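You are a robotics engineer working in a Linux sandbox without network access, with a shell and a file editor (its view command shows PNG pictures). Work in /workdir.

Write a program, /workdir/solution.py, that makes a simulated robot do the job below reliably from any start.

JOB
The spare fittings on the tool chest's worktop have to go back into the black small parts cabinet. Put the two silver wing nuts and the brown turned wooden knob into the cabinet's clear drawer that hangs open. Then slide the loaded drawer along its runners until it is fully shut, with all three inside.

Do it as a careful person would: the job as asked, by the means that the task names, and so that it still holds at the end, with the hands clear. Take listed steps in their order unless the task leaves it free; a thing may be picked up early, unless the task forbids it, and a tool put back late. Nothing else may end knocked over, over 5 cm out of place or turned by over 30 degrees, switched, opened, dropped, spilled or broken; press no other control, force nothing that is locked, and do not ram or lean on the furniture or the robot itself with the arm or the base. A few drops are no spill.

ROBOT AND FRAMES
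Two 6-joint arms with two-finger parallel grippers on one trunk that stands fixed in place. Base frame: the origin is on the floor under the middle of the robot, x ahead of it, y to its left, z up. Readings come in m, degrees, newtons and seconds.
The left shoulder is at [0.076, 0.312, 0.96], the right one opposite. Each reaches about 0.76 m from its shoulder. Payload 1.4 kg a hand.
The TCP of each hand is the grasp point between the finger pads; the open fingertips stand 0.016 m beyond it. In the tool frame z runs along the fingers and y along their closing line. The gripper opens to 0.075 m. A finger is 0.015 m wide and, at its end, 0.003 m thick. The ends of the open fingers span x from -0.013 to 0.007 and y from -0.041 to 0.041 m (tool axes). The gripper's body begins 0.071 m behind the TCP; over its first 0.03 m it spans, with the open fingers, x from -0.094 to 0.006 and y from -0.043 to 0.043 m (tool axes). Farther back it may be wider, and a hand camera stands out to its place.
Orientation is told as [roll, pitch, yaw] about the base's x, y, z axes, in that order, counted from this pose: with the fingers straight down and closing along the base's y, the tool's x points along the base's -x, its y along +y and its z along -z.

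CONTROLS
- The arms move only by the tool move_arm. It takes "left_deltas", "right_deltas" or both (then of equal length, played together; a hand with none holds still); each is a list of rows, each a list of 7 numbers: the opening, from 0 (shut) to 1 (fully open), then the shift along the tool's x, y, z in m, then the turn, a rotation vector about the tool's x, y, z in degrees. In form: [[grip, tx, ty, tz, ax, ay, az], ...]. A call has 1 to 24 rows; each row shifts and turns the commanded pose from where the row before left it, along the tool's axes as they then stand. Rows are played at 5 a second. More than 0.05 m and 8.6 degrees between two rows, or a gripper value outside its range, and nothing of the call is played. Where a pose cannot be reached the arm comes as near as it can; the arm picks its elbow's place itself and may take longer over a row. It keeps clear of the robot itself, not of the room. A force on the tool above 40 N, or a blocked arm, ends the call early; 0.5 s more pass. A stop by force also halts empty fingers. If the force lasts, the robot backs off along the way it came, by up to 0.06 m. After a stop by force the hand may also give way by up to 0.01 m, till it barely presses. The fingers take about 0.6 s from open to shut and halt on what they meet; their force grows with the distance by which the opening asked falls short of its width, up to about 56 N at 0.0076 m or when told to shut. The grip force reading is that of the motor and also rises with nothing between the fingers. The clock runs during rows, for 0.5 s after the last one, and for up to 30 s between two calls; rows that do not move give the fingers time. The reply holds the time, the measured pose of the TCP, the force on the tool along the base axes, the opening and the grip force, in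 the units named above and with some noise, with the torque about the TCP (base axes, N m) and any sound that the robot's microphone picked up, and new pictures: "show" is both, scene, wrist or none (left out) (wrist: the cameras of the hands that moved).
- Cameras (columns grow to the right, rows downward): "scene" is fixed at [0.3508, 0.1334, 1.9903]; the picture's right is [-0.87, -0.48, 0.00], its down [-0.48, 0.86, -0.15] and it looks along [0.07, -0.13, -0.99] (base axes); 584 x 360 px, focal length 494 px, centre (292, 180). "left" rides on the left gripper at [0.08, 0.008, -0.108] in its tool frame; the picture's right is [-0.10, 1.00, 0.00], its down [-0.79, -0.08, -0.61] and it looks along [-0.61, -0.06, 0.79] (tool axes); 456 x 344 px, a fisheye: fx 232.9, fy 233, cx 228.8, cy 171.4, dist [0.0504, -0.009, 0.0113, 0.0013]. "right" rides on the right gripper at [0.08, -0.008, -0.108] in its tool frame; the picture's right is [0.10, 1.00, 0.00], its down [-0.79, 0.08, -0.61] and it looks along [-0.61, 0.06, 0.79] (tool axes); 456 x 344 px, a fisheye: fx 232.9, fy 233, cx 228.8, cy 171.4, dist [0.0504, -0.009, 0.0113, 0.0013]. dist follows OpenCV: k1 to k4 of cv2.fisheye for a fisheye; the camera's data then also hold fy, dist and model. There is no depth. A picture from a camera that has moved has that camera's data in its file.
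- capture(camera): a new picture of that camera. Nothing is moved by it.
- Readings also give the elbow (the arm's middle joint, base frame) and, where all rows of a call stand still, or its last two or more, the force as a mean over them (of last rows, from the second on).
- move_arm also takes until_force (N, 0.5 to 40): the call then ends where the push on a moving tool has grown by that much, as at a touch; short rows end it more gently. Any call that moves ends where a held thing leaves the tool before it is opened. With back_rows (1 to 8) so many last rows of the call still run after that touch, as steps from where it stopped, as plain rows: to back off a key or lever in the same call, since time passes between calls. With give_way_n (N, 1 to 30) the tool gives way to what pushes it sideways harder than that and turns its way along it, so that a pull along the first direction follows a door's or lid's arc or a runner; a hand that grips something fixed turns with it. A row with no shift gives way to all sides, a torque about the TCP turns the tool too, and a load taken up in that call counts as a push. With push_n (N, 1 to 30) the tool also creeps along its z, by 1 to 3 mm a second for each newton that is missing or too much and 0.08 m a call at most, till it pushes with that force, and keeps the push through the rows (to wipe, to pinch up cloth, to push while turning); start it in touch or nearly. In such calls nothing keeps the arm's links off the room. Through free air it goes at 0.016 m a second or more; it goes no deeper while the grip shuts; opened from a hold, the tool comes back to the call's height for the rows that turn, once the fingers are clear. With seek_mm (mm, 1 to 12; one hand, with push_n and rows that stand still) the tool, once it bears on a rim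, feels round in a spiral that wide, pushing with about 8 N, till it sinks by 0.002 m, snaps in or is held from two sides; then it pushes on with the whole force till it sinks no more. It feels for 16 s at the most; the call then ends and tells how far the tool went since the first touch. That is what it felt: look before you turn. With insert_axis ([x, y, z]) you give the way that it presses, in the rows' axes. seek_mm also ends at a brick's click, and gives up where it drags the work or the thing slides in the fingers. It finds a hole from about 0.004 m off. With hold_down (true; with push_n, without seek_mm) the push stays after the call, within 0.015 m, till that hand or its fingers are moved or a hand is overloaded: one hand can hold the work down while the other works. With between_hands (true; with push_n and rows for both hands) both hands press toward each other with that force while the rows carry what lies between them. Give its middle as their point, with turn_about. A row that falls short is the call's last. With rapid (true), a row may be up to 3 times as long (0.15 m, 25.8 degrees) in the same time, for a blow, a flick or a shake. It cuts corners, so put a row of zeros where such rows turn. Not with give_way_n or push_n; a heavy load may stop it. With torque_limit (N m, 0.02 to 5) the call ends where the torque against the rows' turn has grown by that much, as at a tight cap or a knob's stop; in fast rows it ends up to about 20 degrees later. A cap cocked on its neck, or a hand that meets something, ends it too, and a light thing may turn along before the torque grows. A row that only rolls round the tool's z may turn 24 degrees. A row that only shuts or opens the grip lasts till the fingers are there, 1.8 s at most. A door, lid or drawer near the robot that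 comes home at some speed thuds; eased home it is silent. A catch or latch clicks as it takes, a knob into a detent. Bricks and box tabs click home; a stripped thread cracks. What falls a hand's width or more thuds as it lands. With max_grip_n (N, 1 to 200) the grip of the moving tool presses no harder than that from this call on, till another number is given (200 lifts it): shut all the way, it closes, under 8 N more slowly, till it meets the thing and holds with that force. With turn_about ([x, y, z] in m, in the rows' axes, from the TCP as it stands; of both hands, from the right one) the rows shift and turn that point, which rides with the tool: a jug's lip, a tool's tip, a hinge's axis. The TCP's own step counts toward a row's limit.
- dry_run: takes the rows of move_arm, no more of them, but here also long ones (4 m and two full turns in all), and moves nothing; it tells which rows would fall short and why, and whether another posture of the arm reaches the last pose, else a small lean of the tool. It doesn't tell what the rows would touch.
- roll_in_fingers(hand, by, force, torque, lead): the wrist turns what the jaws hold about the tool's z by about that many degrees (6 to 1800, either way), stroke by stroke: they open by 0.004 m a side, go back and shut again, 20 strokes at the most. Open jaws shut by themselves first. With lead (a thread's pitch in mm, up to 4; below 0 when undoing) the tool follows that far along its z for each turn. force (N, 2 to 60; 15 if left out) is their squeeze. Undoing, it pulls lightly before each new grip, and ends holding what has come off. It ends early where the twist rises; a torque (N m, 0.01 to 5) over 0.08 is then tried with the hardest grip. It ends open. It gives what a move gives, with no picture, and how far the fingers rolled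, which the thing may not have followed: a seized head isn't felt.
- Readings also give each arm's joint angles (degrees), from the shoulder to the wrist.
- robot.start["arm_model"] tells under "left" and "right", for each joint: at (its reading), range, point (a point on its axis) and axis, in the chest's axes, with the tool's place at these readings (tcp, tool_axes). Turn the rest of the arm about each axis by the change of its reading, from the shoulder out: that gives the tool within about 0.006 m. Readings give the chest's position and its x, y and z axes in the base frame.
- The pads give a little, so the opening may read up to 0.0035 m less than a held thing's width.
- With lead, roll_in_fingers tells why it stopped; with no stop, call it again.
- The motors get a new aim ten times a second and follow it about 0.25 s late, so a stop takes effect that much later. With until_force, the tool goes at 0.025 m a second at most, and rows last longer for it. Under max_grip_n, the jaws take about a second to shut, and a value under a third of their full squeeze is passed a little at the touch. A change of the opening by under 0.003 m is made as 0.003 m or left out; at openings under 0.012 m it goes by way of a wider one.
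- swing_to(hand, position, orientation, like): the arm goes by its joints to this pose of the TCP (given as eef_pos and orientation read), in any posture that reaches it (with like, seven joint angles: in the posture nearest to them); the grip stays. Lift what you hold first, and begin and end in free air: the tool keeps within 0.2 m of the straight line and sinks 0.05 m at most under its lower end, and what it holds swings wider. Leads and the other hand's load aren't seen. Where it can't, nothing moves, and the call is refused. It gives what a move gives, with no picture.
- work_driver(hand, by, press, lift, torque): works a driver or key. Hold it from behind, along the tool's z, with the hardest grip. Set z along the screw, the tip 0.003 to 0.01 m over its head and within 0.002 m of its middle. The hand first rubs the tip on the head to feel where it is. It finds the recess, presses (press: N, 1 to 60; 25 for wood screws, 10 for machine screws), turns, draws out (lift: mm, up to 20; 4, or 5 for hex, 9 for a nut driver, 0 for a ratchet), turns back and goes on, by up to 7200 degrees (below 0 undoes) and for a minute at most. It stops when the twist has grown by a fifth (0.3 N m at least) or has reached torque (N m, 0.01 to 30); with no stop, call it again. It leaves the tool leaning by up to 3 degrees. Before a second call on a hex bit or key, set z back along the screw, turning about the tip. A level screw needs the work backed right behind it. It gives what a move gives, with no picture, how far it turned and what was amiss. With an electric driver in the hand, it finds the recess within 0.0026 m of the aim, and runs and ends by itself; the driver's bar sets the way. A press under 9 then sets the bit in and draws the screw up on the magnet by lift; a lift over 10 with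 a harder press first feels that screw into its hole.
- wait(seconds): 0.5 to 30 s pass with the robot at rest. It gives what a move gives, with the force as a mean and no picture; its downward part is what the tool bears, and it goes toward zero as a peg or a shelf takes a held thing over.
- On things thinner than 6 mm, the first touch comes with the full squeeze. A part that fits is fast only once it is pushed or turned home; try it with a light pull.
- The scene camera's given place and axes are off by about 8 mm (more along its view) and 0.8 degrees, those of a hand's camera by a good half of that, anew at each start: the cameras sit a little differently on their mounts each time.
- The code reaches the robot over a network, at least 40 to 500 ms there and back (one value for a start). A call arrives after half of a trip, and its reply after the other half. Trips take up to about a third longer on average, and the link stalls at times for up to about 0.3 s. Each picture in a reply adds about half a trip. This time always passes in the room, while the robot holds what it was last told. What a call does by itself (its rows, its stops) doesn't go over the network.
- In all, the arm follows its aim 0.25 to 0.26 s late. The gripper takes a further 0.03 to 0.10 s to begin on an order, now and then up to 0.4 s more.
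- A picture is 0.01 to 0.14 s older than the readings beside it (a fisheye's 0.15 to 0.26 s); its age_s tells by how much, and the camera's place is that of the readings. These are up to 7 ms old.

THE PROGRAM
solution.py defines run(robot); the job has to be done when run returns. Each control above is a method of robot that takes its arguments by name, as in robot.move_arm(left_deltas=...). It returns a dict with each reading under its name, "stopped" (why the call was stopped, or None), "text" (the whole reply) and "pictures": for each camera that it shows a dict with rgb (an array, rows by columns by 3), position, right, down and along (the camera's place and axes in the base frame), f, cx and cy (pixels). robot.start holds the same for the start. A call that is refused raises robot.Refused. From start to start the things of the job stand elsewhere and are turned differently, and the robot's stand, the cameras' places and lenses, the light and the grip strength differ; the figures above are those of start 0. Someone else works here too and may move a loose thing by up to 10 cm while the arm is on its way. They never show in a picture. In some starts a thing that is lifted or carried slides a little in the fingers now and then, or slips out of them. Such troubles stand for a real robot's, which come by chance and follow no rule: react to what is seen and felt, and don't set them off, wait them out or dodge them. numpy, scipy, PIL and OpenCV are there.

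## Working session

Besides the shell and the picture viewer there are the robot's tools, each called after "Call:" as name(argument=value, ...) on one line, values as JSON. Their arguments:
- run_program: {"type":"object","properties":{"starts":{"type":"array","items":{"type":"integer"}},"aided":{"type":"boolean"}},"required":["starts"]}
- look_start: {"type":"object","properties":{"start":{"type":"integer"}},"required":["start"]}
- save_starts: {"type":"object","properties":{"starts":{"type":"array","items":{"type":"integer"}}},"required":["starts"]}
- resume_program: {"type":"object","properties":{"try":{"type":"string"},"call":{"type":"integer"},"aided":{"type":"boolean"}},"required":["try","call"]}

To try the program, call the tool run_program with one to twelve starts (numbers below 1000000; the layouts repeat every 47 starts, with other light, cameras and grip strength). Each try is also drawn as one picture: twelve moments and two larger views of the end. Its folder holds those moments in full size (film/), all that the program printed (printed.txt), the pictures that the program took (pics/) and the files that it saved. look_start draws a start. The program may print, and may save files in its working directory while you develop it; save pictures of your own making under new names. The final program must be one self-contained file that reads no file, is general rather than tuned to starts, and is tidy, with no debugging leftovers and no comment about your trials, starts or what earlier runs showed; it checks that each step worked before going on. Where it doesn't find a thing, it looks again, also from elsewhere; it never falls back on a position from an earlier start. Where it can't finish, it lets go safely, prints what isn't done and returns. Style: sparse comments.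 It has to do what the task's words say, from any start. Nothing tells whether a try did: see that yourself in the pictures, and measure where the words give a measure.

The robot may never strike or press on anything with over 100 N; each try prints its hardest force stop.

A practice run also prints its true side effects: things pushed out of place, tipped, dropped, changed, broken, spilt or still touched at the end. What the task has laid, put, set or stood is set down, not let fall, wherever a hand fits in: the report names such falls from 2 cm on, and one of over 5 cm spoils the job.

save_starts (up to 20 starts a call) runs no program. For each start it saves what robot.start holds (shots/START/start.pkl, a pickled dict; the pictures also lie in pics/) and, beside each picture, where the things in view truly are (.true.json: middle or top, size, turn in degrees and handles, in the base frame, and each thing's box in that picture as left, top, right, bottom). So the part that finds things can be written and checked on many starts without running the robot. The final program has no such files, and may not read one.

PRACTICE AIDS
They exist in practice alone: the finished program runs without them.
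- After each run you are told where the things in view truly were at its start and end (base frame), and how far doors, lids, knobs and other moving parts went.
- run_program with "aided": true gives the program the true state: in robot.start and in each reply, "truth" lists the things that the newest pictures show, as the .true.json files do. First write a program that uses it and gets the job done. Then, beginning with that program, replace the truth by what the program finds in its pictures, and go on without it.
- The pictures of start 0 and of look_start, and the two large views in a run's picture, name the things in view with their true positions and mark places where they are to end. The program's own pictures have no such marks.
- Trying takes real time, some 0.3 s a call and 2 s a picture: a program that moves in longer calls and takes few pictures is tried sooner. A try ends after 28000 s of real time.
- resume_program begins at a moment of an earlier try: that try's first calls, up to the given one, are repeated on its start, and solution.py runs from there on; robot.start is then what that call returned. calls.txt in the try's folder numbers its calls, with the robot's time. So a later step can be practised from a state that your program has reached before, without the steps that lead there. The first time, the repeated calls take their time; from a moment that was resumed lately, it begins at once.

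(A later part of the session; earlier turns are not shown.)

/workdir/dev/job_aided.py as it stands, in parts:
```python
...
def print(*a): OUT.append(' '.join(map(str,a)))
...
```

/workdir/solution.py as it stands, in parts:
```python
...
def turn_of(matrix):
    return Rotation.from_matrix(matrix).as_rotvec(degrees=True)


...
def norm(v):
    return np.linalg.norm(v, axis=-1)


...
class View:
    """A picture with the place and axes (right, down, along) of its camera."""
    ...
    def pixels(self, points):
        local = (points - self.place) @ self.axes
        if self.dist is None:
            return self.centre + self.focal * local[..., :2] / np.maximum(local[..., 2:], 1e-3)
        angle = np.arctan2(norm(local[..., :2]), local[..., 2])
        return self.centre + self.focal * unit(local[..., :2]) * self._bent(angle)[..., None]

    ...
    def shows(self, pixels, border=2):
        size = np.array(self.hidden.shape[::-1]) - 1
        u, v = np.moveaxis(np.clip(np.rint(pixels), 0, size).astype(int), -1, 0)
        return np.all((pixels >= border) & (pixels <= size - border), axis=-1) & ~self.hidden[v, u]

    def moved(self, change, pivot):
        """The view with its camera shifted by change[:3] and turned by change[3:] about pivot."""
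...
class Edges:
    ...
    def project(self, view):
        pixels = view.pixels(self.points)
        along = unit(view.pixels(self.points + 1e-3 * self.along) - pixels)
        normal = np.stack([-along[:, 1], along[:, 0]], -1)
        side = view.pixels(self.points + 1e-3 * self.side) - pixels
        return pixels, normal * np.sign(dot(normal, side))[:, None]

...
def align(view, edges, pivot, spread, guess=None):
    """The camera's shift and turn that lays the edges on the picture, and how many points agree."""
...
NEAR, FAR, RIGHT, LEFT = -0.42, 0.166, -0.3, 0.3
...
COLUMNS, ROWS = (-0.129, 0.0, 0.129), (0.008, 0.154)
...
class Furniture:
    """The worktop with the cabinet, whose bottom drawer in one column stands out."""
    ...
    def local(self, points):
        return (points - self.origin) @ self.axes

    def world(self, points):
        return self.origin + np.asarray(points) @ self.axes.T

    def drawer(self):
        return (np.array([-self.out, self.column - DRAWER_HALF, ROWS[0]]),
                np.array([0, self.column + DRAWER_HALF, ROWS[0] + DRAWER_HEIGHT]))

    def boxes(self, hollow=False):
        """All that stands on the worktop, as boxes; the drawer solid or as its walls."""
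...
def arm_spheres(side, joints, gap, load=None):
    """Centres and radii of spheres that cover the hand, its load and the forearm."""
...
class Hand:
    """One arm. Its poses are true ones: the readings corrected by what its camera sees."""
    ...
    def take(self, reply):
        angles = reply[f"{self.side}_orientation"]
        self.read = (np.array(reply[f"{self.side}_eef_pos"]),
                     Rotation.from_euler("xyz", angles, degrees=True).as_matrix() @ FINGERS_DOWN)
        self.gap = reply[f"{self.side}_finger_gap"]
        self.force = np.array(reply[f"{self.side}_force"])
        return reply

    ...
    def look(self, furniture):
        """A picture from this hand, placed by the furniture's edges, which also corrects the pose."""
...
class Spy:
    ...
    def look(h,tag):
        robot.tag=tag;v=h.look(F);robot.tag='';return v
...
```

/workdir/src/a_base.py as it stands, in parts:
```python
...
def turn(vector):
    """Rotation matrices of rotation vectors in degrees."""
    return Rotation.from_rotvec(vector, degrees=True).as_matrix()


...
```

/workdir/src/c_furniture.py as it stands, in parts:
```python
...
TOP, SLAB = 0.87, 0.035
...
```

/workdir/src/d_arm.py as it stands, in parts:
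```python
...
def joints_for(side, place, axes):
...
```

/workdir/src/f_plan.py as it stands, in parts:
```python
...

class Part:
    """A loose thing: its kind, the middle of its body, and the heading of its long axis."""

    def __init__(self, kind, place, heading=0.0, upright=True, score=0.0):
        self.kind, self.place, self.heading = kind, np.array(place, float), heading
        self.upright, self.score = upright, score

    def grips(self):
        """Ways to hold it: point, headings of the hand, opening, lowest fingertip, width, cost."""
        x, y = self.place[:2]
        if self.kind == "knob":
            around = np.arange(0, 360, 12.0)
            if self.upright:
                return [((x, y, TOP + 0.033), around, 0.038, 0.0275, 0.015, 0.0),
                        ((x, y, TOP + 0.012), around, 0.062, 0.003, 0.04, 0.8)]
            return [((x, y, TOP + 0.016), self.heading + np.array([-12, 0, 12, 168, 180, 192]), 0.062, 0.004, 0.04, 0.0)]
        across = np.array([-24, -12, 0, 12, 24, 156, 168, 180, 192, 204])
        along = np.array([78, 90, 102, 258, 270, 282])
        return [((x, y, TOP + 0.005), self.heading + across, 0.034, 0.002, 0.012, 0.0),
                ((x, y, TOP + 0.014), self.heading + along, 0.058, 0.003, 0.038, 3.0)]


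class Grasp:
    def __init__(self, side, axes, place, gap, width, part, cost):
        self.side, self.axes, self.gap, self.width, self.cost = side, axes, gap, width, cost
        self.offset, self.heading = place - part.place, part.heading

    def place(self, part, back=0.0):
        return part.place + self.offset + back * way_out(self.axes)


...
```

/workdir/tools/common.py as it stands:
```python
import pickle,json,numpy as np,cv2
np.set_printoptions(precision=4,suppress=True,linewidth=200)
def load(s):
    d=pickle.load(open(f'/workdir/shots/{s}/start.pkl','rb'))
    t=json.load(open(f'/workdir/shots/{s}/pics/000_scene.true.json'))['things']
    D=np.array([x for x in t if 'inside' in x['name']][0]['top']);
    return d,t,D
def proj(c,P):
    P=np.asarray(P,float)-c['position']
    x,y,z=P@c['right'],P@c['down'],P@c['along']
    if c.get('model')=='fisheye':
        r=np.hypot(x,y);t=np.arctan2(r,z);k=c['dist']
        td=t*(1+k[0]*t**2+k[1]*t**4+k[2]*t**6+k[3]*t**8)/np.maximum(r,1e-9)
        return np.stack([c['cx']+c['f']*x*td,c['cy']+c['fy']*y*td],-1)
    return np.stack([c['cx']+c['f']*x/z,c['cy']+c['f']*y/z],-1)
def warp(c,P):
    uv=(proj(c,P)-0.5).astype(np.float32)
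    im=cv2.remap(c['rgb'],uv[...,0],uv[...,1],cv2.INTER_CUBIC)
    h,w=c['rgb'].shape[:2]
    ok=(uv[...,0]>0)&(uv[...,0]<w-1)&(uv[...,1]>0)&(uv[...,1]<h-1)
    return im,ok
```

```bash
cd /workdir && python3 - <<'E'
import pickle,numpy as np,solution as S
from scipy.spatial.transform import Rotation as R
np.set_printoptions(precision=1,suppress=True,linewidth=200)
d=pickle.load(open('shots/0/start.pkl','rb'))
m=d['arm_model']['left'];print({k:v for k,v in m.items() if k in('range',)} or str(m)[:900])
A=[];B=[]
for run in ['008_start0','009_start2','009_start11','009_start17','009_start20']:
    L=pickle.load(open(f'runs/{run}/log.pkl','rb'))
    aim={s:None for s in S.SIDES}
    d=pickle.load(open(f"shots/{run.split('start')[1]}/start.pkl",'rb'))
    def pose(r,s): return np.array(r[s+'_eef_pos']),R.from_euler('xyz',r[s+'_orientation'],degrees=True).as_matrix()@S.FINGERS_DOWN
    aim={s:pose(d,s) for s in S.SIDES};mx=[]
    for i,(t,n,k,r) in enumerate(L):
        if n!='move_arm': continue
        s='left' if 'left_deltas' in k else 'right'
        A.append(S.joints_for(s,*pose(r,s)));B.append(np.delete(r[s+'_joint angles'],2))
        p,ax=aim[s];J=[]
        for row in k[s+'_deltas']:
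            p=p+ax@row[1:4];ax=ax@S.turn(row[4:]);J.append(S.joints_for(s,p,ax))
        aim[s]=p,ax;J=np.array(J)
        if 'out of reach' in r['text']: print(run,i+1);print(J[max(0,len(J)-4):] if '20' in run else J[:6])
        else: mx.append(J)
    mx=np.vstack(mx);print(run,mx.min(0),mx.max(0))
A=np.array(A);B=np.array(B)
for j in range(6): print(j,np.polyfit(A[:,j],B[:,j],1))
E
```

```text
{'range': [[-148.0, 173.0], [-88.0, 118.0], [0.0, 0.0], [2.0, 175.0], [-88.0, 88.0], [2.0, 178.0], [-118.0, 118.0]]}
008_start0 [-41.1  30.9  20.7 -21.  -13.4 -21.8] [ 43.9 102.8  96.8 100.9  40.9  71.4]
009_start2 [-29.8  25.   18.6 -31.  -17.7 -14.8] [ 44.2 101.6 103.8  95.2  15.3  38.7]
009_start11 [-30.5  30.3  22.4 -36.9 -29.3 -43.6] [ 47.6 105.5 103.8  95.4  20.9  50.9]
009_start17 39
[[  2.8  40.9  21.8 102.8 -24.   64.8]
 [  1.6  38.4  18.6 103.7 -24.8  66.9]
 [  0.3  35.9  15.1 104.8 -25.6  68.9]
 [ -0.9  32.9  10.7 106.3 -26.3  70.8]
 [ -2.1  28.3   2.8 109.7 -27.1  72.7]
 [ -2.1  28.3   2.8 109.7 -27.1  72.7]]
009_start17 [ -40.9   28.4   13.4  -29.7  -32.1 -103.4] [ 47.1 101.6  98.1 103.5  37.9  72.6]
009_start20 62
[[ 30.2  36.8  14.9  82.5  10.5 -20.5]
 [ 31.7  31.5   6.6  84.5  11.1 -21.4]
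 [ 33.1  27.1   0.   85.8  11.8 -22.3]
 [ 33.1  27.1   0.   85.8  11.8 -22.3]]
009_start20 [-36.1  17.5   0.  -28.6 -13.5 -23.9] [ 45.  101.6  92.8  96.1  14.3  31.4]
0 [-0.4 15.9]
1 [-1. 90.]
2 [ 1.  13.7]
3 [  1.  -13.7]
4 [ 0.8 91.9]
5 [-0.9 -1.6]
```

```bash
cd /workdir && cat > tools/data.py <<'E'
import sys,pickle,glob,json,os,numpy as np,cv2
sys.path.insert(0,'/workdir')
np.set_printoptions(precision=4,suppress=True,linewidth=200)
def replay(run,S):
    """yield (tag,side,view,truth,hand,furniture) with views placed by the true furniture"""
    L=pickle.load(open(f'/workdir/runs/{run}/log.pkl','rb'));n=run.split('start')[1]
    class R: pass
    rb=R();rb.start=pickle.load(open(f'/workdir/shots/{n}/start.pkl','rb'))
    T=json.load(open(f'/workdir/shots/{n}/pics/000_scene.true.json'))['things'];D=[t for t in T if 'inside' in t['name']][0]['top']
    F=S.Furniture(D[0]+0.051,D[1]+0.129,0);F.column=S.COLUMNS[0]
    H={s:S.Hand(rb,s) for s in S.SIDES}
    for i,(tag,name,k,r) in enumerate(L):
        if name!='capture':
            if 'left_eef_pos' in r:
                for h in H.values(): h.take(r)
        elif k['camera']=='scene': yield tag,'scene',S.View(r['pictures']['scene']),r['truth'],None,F
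        else:
            rb.capture=lambda **k:r
            h=H[k['camera']];yield tag,h.side,h.look(F),r['truth'],h,F
E
cat > tools/mkdata.py <<'E'
from data import *
import solution as S,copy
out=[]
for run in sys.argv[2:]:
    for tag,side,v,T,h,F in replay(run,S):
        out.append(dict(run=run,tag=tag,side=side,view=v.__dict__,truth=T,origin=F.origin,pose=h and h.pose,gap=h and h.gap,sure=h and h.sure))
pickle.dump(out,open(sys.argv[1],'wb'));print(len(out))
E
python3 tools/mkdata.py v/d1.pkl 008_start0 009_start2 009_start11 009_start17 009_start20 && python3 - <<'E'
import pickle,numpy as np,cv2,solution as S
D=pickle.load(open('v/d1.pkl','rb'));tiles=[]
for d in D:
    if d['side']=='scene' or not d['tag'].startswith(('pre','near','survey')): continue
    v=object.__new__(S.View);v.__dict__=d['view']
    for t in d['truth']:
        if t['name']=='wing nut' and t['centre'][2]<0.883:
            c=np.array(t['centre']);p=v.pixels(c);dist=S.norm(c-v.place)
            if dist<0.27 and v.shows(p,15):
                s=0.03*233/dist/70
                M=np.array([[s,0,p[0]-70*s],[0,s,p[1]-70*s]])
                tiles.append(cv2.warpAffine(v.rgb,M,(140,140),flags=cv2.INTER_CUBIC|cv2.WARP_INVERSE_MAP))
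print(len(tiles));tiles=tiles[:50]
while len(tiles)%10: tiles.append(tiles[0]*0)
cv2.imwrite('v/m.png',np.vstack([np.hstack(tiles[i:i+10]) for i in range(0,len(tiles),10)])[...,::-1])
E
```

```text
199
27
```

View /workdir/v/m.png

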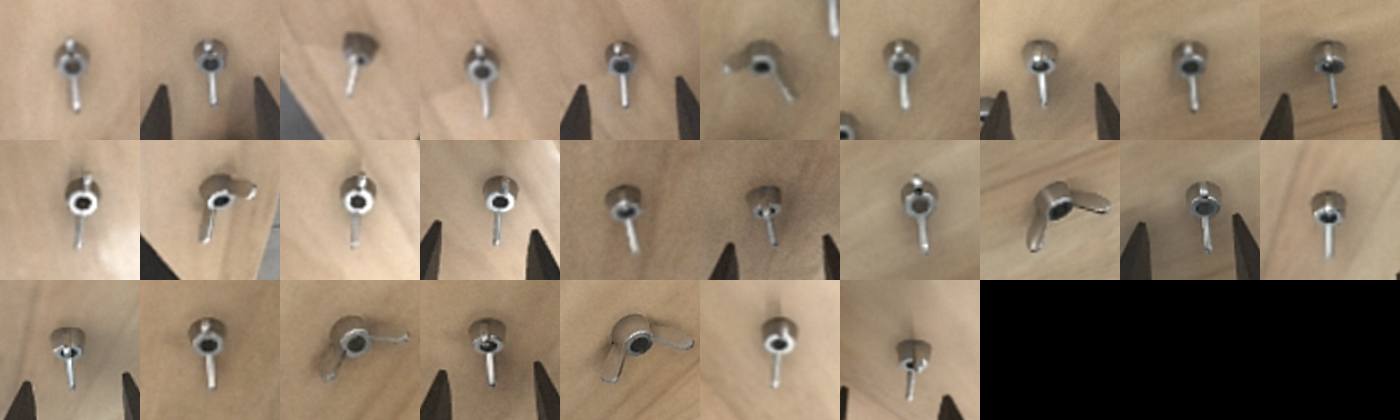

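```bash
cd /workdir && cat >> src/c_furniture.py <<'E'
def find_furniture(view):
    """The furniture as the scene camera shows it, and that view set right by it; or None."""
    angles = np.radians(np.arange(0, 360, 22.5))
    maps = []
    for image, gain in ((view.light, 1.0), (view.warmth, 2.5)):
        down, right = np.gradient(image * 1.8 * gain)
        for angle in angles:
            rise = np.maximum(right * np.cos(angle) + down * np.sin(angle), 0)
            rise = np.maximum(rise - np.abs(down * np.cos(angle) - right * np.sin(angle)), 0)
            maps.append(cv2.blur(cv2.dilate(rise / (rise + 0.25), np.ones((5, 5))), (3, 3)))
    maps = np.pad(maps, ((0, 0), (1, 1), (1, 1)))
    shifts = np.stack(np.meshgrid(np.arange(0.5, 1.0, 0.0125), np.arange(-0.4, 0.4, 0.0125), [0.0]), -1).reshape(-1, 3)
    guesses = []
    for yaw in np.arange(-24, 25, 3.0):
        edges = Furniture(0.75, 0, yaw).edges(view, spacing=0.03)
        normal = edges.project(view)[1]
        layer = np.rint(np.arctan2(normal[:, 1], normal[:, 0]) / angles[1]).astype(int) % 16 + 16 * edges.warm
        pixels = np.rint(view.pixels(edges.points - 0.75 * X + shifts[:, None])).astype(int) + 1
        u, v = np.moveaxis(np.clip(pixels, 0, np.array(maps.shape[:0:-1]) - 1), -1, 0)
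        scores = maps[layer, v, u].sum(axis=1)
        guesses += [(scores[i], *shifts[i, :2], yaw) for i in np.argsort(-scores)[:3]]
    fits = []
    for _, x, y, yaw in sorted(guesses, reverse=True)[:6]:
        change, agree = align(view, Furniture(x, y, yaw).edges(view), view.place, [0.02, 0.02, 0.012, 0.6, 0.6, 2])
        fits.append((agree.mean(), x, y, yaw, *change))
    share, x, y, yaw, *change = max(fits)
    if share < 0.25:
        return None
    origin = view.place + turn(-change[5] * Z) @ (np.array([x, y, TOP]) - view.place - change[:3])
    furniture = Furniture(*origin[:2], yaw - change[5])
    furniture.share = share
    return furniture


E
cat src/[a-f]_*.py dev/job_aided.py > solution.py && cat > tools/t_furn.py <<'E'
from data import *
from common import load
import solution as S,time
E=[]
for s in range(60):
    d,t,D=load(s);v=S.View(d['pictures']['scene']);t0=time.time();F=S.find_furniture(v)
    if F is None: print(s,'none');continue
    e=[*((F.origin[:2]-D[:2]-(0.051,0.129))*1000),S.turn_of(F.axes)[2],F.share,time.time()-t0];E.append(e)
    if max(abs(e[0]),abs(e[1]))>22 or abs(e[2])>1.5 or e[3]<0.45: print(s,np.round(e,2))
E=np.array(E);print(E.mean(0),E.std(0))
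E
python3 tools/t_furn.py
```

```text
51 [-22.34   4.33   0.37   0.83   1.16]
[1.7841 0.1278 0.2252 0.7814 1.2191] [7.9024 5.6882 0.5318 0.0767 0.0574]
```

```bash
cd /workdir && cat > tools/mkscene.py <<'E'
from data import *
from common import load
import solution as S
out=[]
for s in range(int(sys.argv[1])):
    d,t,D=load(s);v=S.View(d['pictures']['scene']);F=S.Furniture(D[0]+0.051,D[1]+0.129,0);F.column=S.COLUMNS[0]
    ch,ag=S.align(v,F.edges(v),v.place,[0.008,0.008,0.012,0.6,0.6,0.6]);v=v.moved(ch,v.place)
    class R: start=d
    out.append(dict(run=s,tag='start',side='scene',view=v.__dict__,truth=t,origin=F.origin,joints={k:S.Hand(R,k).joints for k in S.SIDES}))
pickle.dump(out,open('v/scenes.pkl','wb'))
E
python3 tools/mkscene.py 60 && python3 - <<'E'
import pickle,numpy as np,cv2,solution as S
D=pickle.load(open('v/scenes.pkl','rb'));tiles=[]
print(np.round([np.r_[d['view']['place']-d['origin'],d['view']['focal'][0]/1000] for d in D],2)[::5].tolist())
for d in D[1:46:3]:
    v=object.__new__(S.View);v.__dict__=d['view']
    x,y=np.meshgrid(np.arange(0.1,-0.45,-0.002),np.arange(0.32,-0.32,-0.002),indexing='ij')
    P=d['origin']+np.stack([x,y,0*x+0.005],-1);uv=v.pixels(P).astype(np.float32)
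    tiles.append(cv2.remap(v.rgb,uv[...,0],uv[...,1],cv2.INTER_CUBIC))
cv2.imwrite('v/m.png',np.vstack([np.hstack(tiles[i:i+5]) for i in range(0,len(tiles),5)])[...,::-1])
E
```

```text
[[-0.37, 0.02, 1.13, 0.49], [-0.5, -0.13, 1.47, 0.49], [-0.61, -0.11, 1.06, 0.4], [-0.51, -0.27, 1.06, 0.42], [-0.61, -0.0, 1.0, 0.4], [-0.41, 0.0, 1.08, 0.44], [-0.4, -0.23, 1.12, 0.49], [-0.53, -0.23, 1.04, 0.44], [-0.56, -0.22, 1.4, 0.49], [-0.37, -0.12, 1.1, 0.4], [-0.36, -0.12, 1.11, 0.49], [-0.48, -0.37, 1.03, 0.49]]
```

View /workdir/v/m.png

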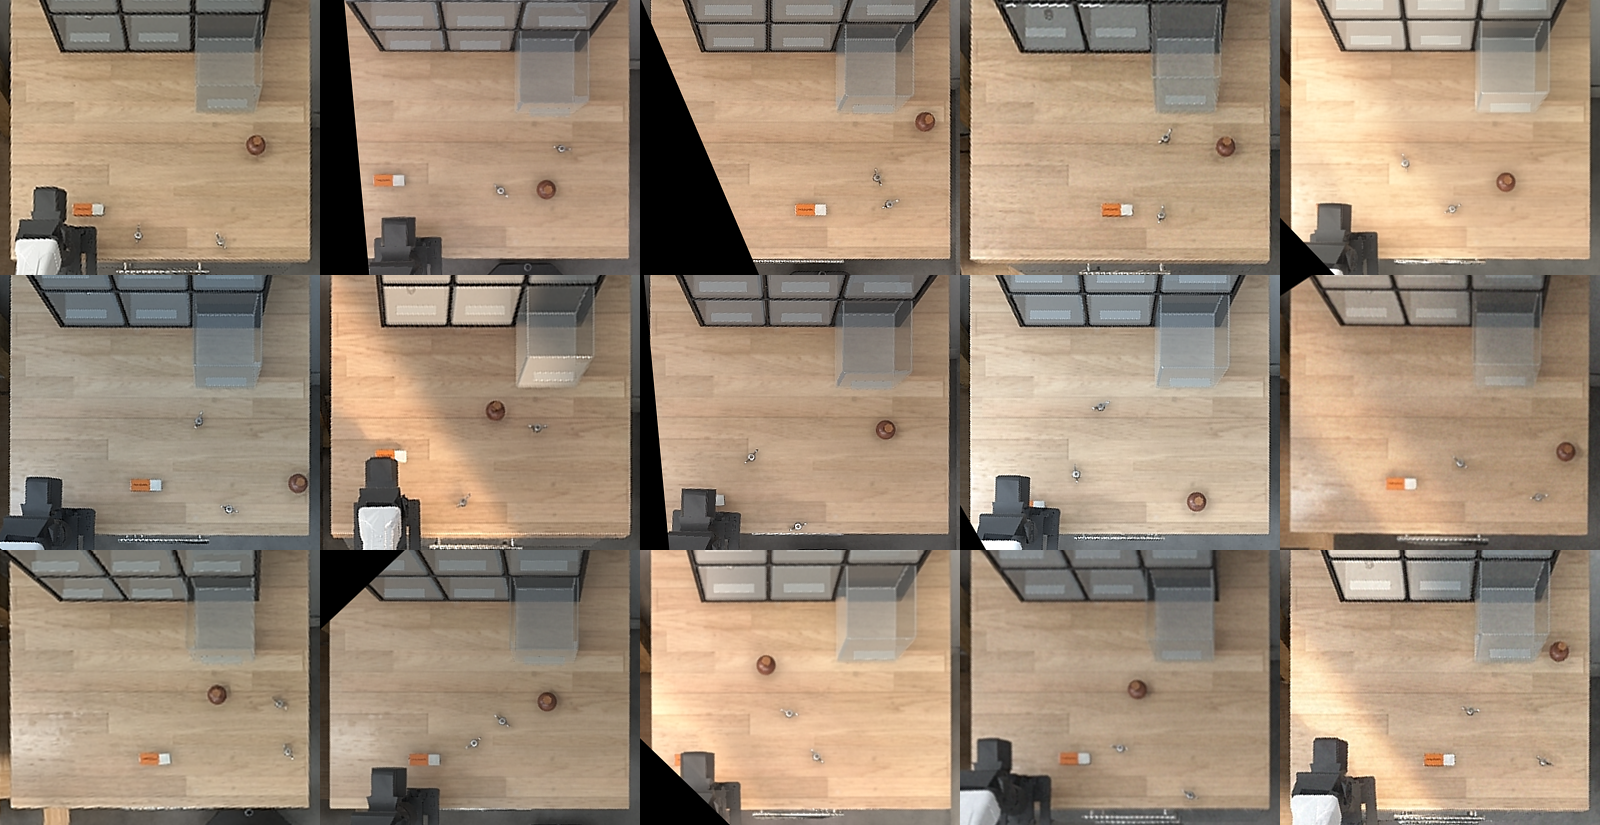

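```bash
cd /workdir && python3 - <<'E'
s=open('src/f_plan.py').read()
i=s.index('class Part:');j=s.index('class Grasp:')
open('src/part_old.txt','w').write(s[i:j])
E
cat > src/c_see.py <<'E'
CELL, LEVEL = 0.001, 0.008


def disc(radius, z, step=0.0007):
    x, y = np.mgrid[-radius:radius:step, -radius:radius:step].reshape(2, -1) + step / 2
    return np.column_stack([x, y, np.full(len(x), z)])[np.hypot(x, y) < radius]


def nut_models():
    """For each way a wing nut can lie: its solid points and those that shine grey from above."""
    boss = np.vstack([disc(0.006 - z / 8, z) for z in np.linspace(0, 0.008, 9)])
    wing = np.vstack([disc(0.004, y)[:, [0, 2, 1]] + (0.005 + s, 0, 0.005 + s)
                      for s in np.linspace(0, 0.01, 6) for y in (-0.001, 0, 0.001)])
    wings = np.vstack([wing, wing * (-1, 1, 1)])
    solid = np.vstack([boss, wings])
    ridge = wings[(wings[:, 2] - np.abs(wings[:, 0]) > 0.0045) | (wings[:, 2] + np.abs(wings[:, 0]) > 0.034)]
    on_side = solid @ turn(90 * X).T + (0, 0.006, 0.005)
    return {"upright": (solid, np.vstack([ridge, disc(0.005, 0.008)])),
            "lying": (on_side, on_side[on_side[:, 2] > 0.004])}


NUT_MODELS = nut_models()


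class TopView:
    """The worktop in a picture, laid flat, as differences from the bare wood around."""

    def __init__(self, view, furniture):
        self.eye, self.furniture = furniture.local(view.place), furniture
        self.corner = np.array([NEAR + 0.003, RIGHT + 0.003, LEVEL])
        x, y = np.mgrid[self.corner[0]:FAR - 0.01:CELL, self.corner[1]:LEFT - 0.003:CELL]
        points = np.stack([x, y, np.full(x.shape, LEVEL)], -1)
        rays = points - self.eye
        pixels = view.pixels(furniture.world(points)).astype(np.float32)
        self.shown = view.shows(pixels) & (norm(rays[..., :2]) < 1.8 * -rays[..., 2])
        self.grain = norm(rays) / view.focal[0] / CELL
        covered = np.zeros(x.shape, bool)
        for low, high in [furniture.boxes()[0], furniture.drawer()] if furniture.column is not None else furniture.boxes()[:1]:
            near, far = (np.array(low) - 0.003 - self.eye) / rays, (np.array(high) + 0.003 - self.eye) / rays
            covered |= np.minimum(near, far).max(axis=-1) < np.minimum(np.maximum(near, far).min(axis=-1), 1)
        self.seen = self.shown & ~covered
        self.logs = np.log(cv2.remap(view.rgb, pixels, None, cv2.INTER_LINEAR).astype(np.float32) + 12)
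        red, green, blue = np.moveaxis(self.logs - self.background(), -1, 0) * self.seen
        self.dark, self.cool, self.red = -(red + green + blue) / 3, blue - red, red - green

    def background(self):
        seen = self.seen[::2, ::2, None].astype(np.float32)
        logs = self.logs[::2, ::2]
        filler = np.median(logs[self.seen[::2, ::2]], axis=0) if seen.any() else np.zeros(3)
        for _ in range(2):
            weight = cv2.GaussianBlur(seen, (0, 0), 12)[..., None]
            around = (cv2.GaussianBlur(logs * seen, (0, 0), 12) + 0.01 * filler) / (weight + 0.01)
            levels = np.clip((np.where(seen, logs, around) - 3.4) * 115, 0, 255).astype(np.uint8)
            wood = cv2.medianBlur(levels, 45).astype(np.float32) / 115 + 3.4
            seen = seen * (np.abs(logs - wood).max(axis=-1, keepdims=True) < 0.25)
        return cv2.resize(cv2.blur(wood, (5, 5)), self.seen.shape[::-1])

    def place(self, cell, height=LEVEL):
        point = self.corner + (*np.multiply(cell, CELL), 0)
        return self.furniture.world(self.eye + (point - self.eye) * (height - self.eye[2]) / (LEVEL - self.eye[2]))

    def stamp(self, points, cell, half):
        """How a body that stands at a cell covers the cells around it."""
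        foot = self.corner * (1, 1, 0) + (*np.multiply(cell, CELL), 0)
        rays = foot + points - self.eye
        spots = (self.eye + rays * (LEVEL - self.eye[2]) / rays[:, 2:] - foot)[:, :2] / CELL + half
        stamp = np.zeros((2 * half + 1, 2 * half + 1), np.float32)
        stamp[tuple(np.clip(np.rint(spots), 0, 2 * half).astype(int).T)] = 1
        return cv2.GaussianBlur(stamp, (0, 0), 0.4 + 0.5 * self.grain[tuple(cell)])

    def patch(self, image, cell, half):
        return np.pad(image, half)[cell[0]:cell[0] + 2 * half + 1, cell[1]:cell[1] + 2 * half + 1].astype(np.float32)

    def fit_nut(self, cell):
        half, reach, best = 32, 12, None
        cool, dark, seen = (self.patch(image, cell, half + reach) for image in (self.cool, self.dark, self.seen))
        window = np.hypot(*np.mgrid[-half:half + 1, -half:half + 1]) < half
        def slide(image, stamp):
            return cv2.matchTemplate(image, (stamp * window).astype(np.float32), cv2.TM_CCORR)
        energy = slide(cool**2, 1)
        for pose, (solid, shiny) in NUT_MODELS.items():
            for heading in np.arange(0, 180 if pose == "upright" else 360, 10):
                stamp = self.stamp(shiny @ turn(heading * Z).T, cell, half)
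                stamp -= 0.5 * cv2.GaussianBlur(stamp, (0, 0), 5)
                match = slide(cool, stamp) / np.sqrt(np.sum(stamp**2))
                i = np.unravel_index(match.argmax(), match.shape)
                if best is None or match[i] > best[0]:
                    best = match[i], match[i] / np.sqrt(energy[i]), pose, heading, np.add(cell, i) - reach
        return best

    def nut_spots(self):
        mark = self.cool + 0.4 * np.maximum(self.dark, 0)
        spot = cv2.GaussianBlur(mark, (0, 0), 3) - cv2.GaussianBlur(mark, (0, 0), 9)
        cells = np.argwhere((spot == cv2.dilate(spot, np.ones((21, 21)))) & (spot > 0.025) & self.seen)
        return sorted(((spot[tuple(c)], c) for c in cells), key=lambda t: -t[0])[:12]


E
cat src/[a-f]_*.py dev/job_aided.py > solution.py; cat > tools/t_nut.py <<'E'
from data import *
import solution as S,time
def mk(d):
    v=object.__new__(S.View);v.__dict__=dict(d['view']);F=S.Furniture(*d['origin'][:2],0);F.column=S.COLUMNS[0]
    if 'joints' in d:
        hid=v.hidden.astype(np.uint8)
        for s,q in d['joints'].items():
            P,r=S.arm_spheres(s,q,0.075)
            for p,rr in zip(P,r): cv2.circle(hid,tuple(int(a) for a in np.rint(v.pixels(p))),int((rr+0.02)*v.focal[0]/S.norm(p-v.place)),1,-1)
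        v.hidden=hid>0
    return v,F
if __name__=='__main__':
    D=pickle.load(open('v/scenes.pkl','rb'))[:40]
    tiles=[]
    for d in D[1:25:3]:
        v,F=mk(d);t0=time.time();T=S.TopView(v,F);print(time.time()-t0,end=' ')
        im=np.stack([128-T.dark*300,128-T.cool*300],0)[:,440::-1,::-1]
        tiles.append(np.vstack([cv2.resize(np.clip(i,0,255).astype(np.uint8),None,fx=.75,fy=.75,interpolation=cv2.INTER_AREA) for i in im]))
    cv2.imwrite('v/m.png',np.vstack([np.hstack(tiles[i:i+4]) for i in range(0,len(tiles),4)]))
E
python3 tools/t_nut.py
```

```text
0.18493080139160156 0.15662217140197754 0.14976787567138672 0.1451878547668457 0.14353179931640625 0.14386487007141113 0.14502882957458496 0.1475214958190918 
```

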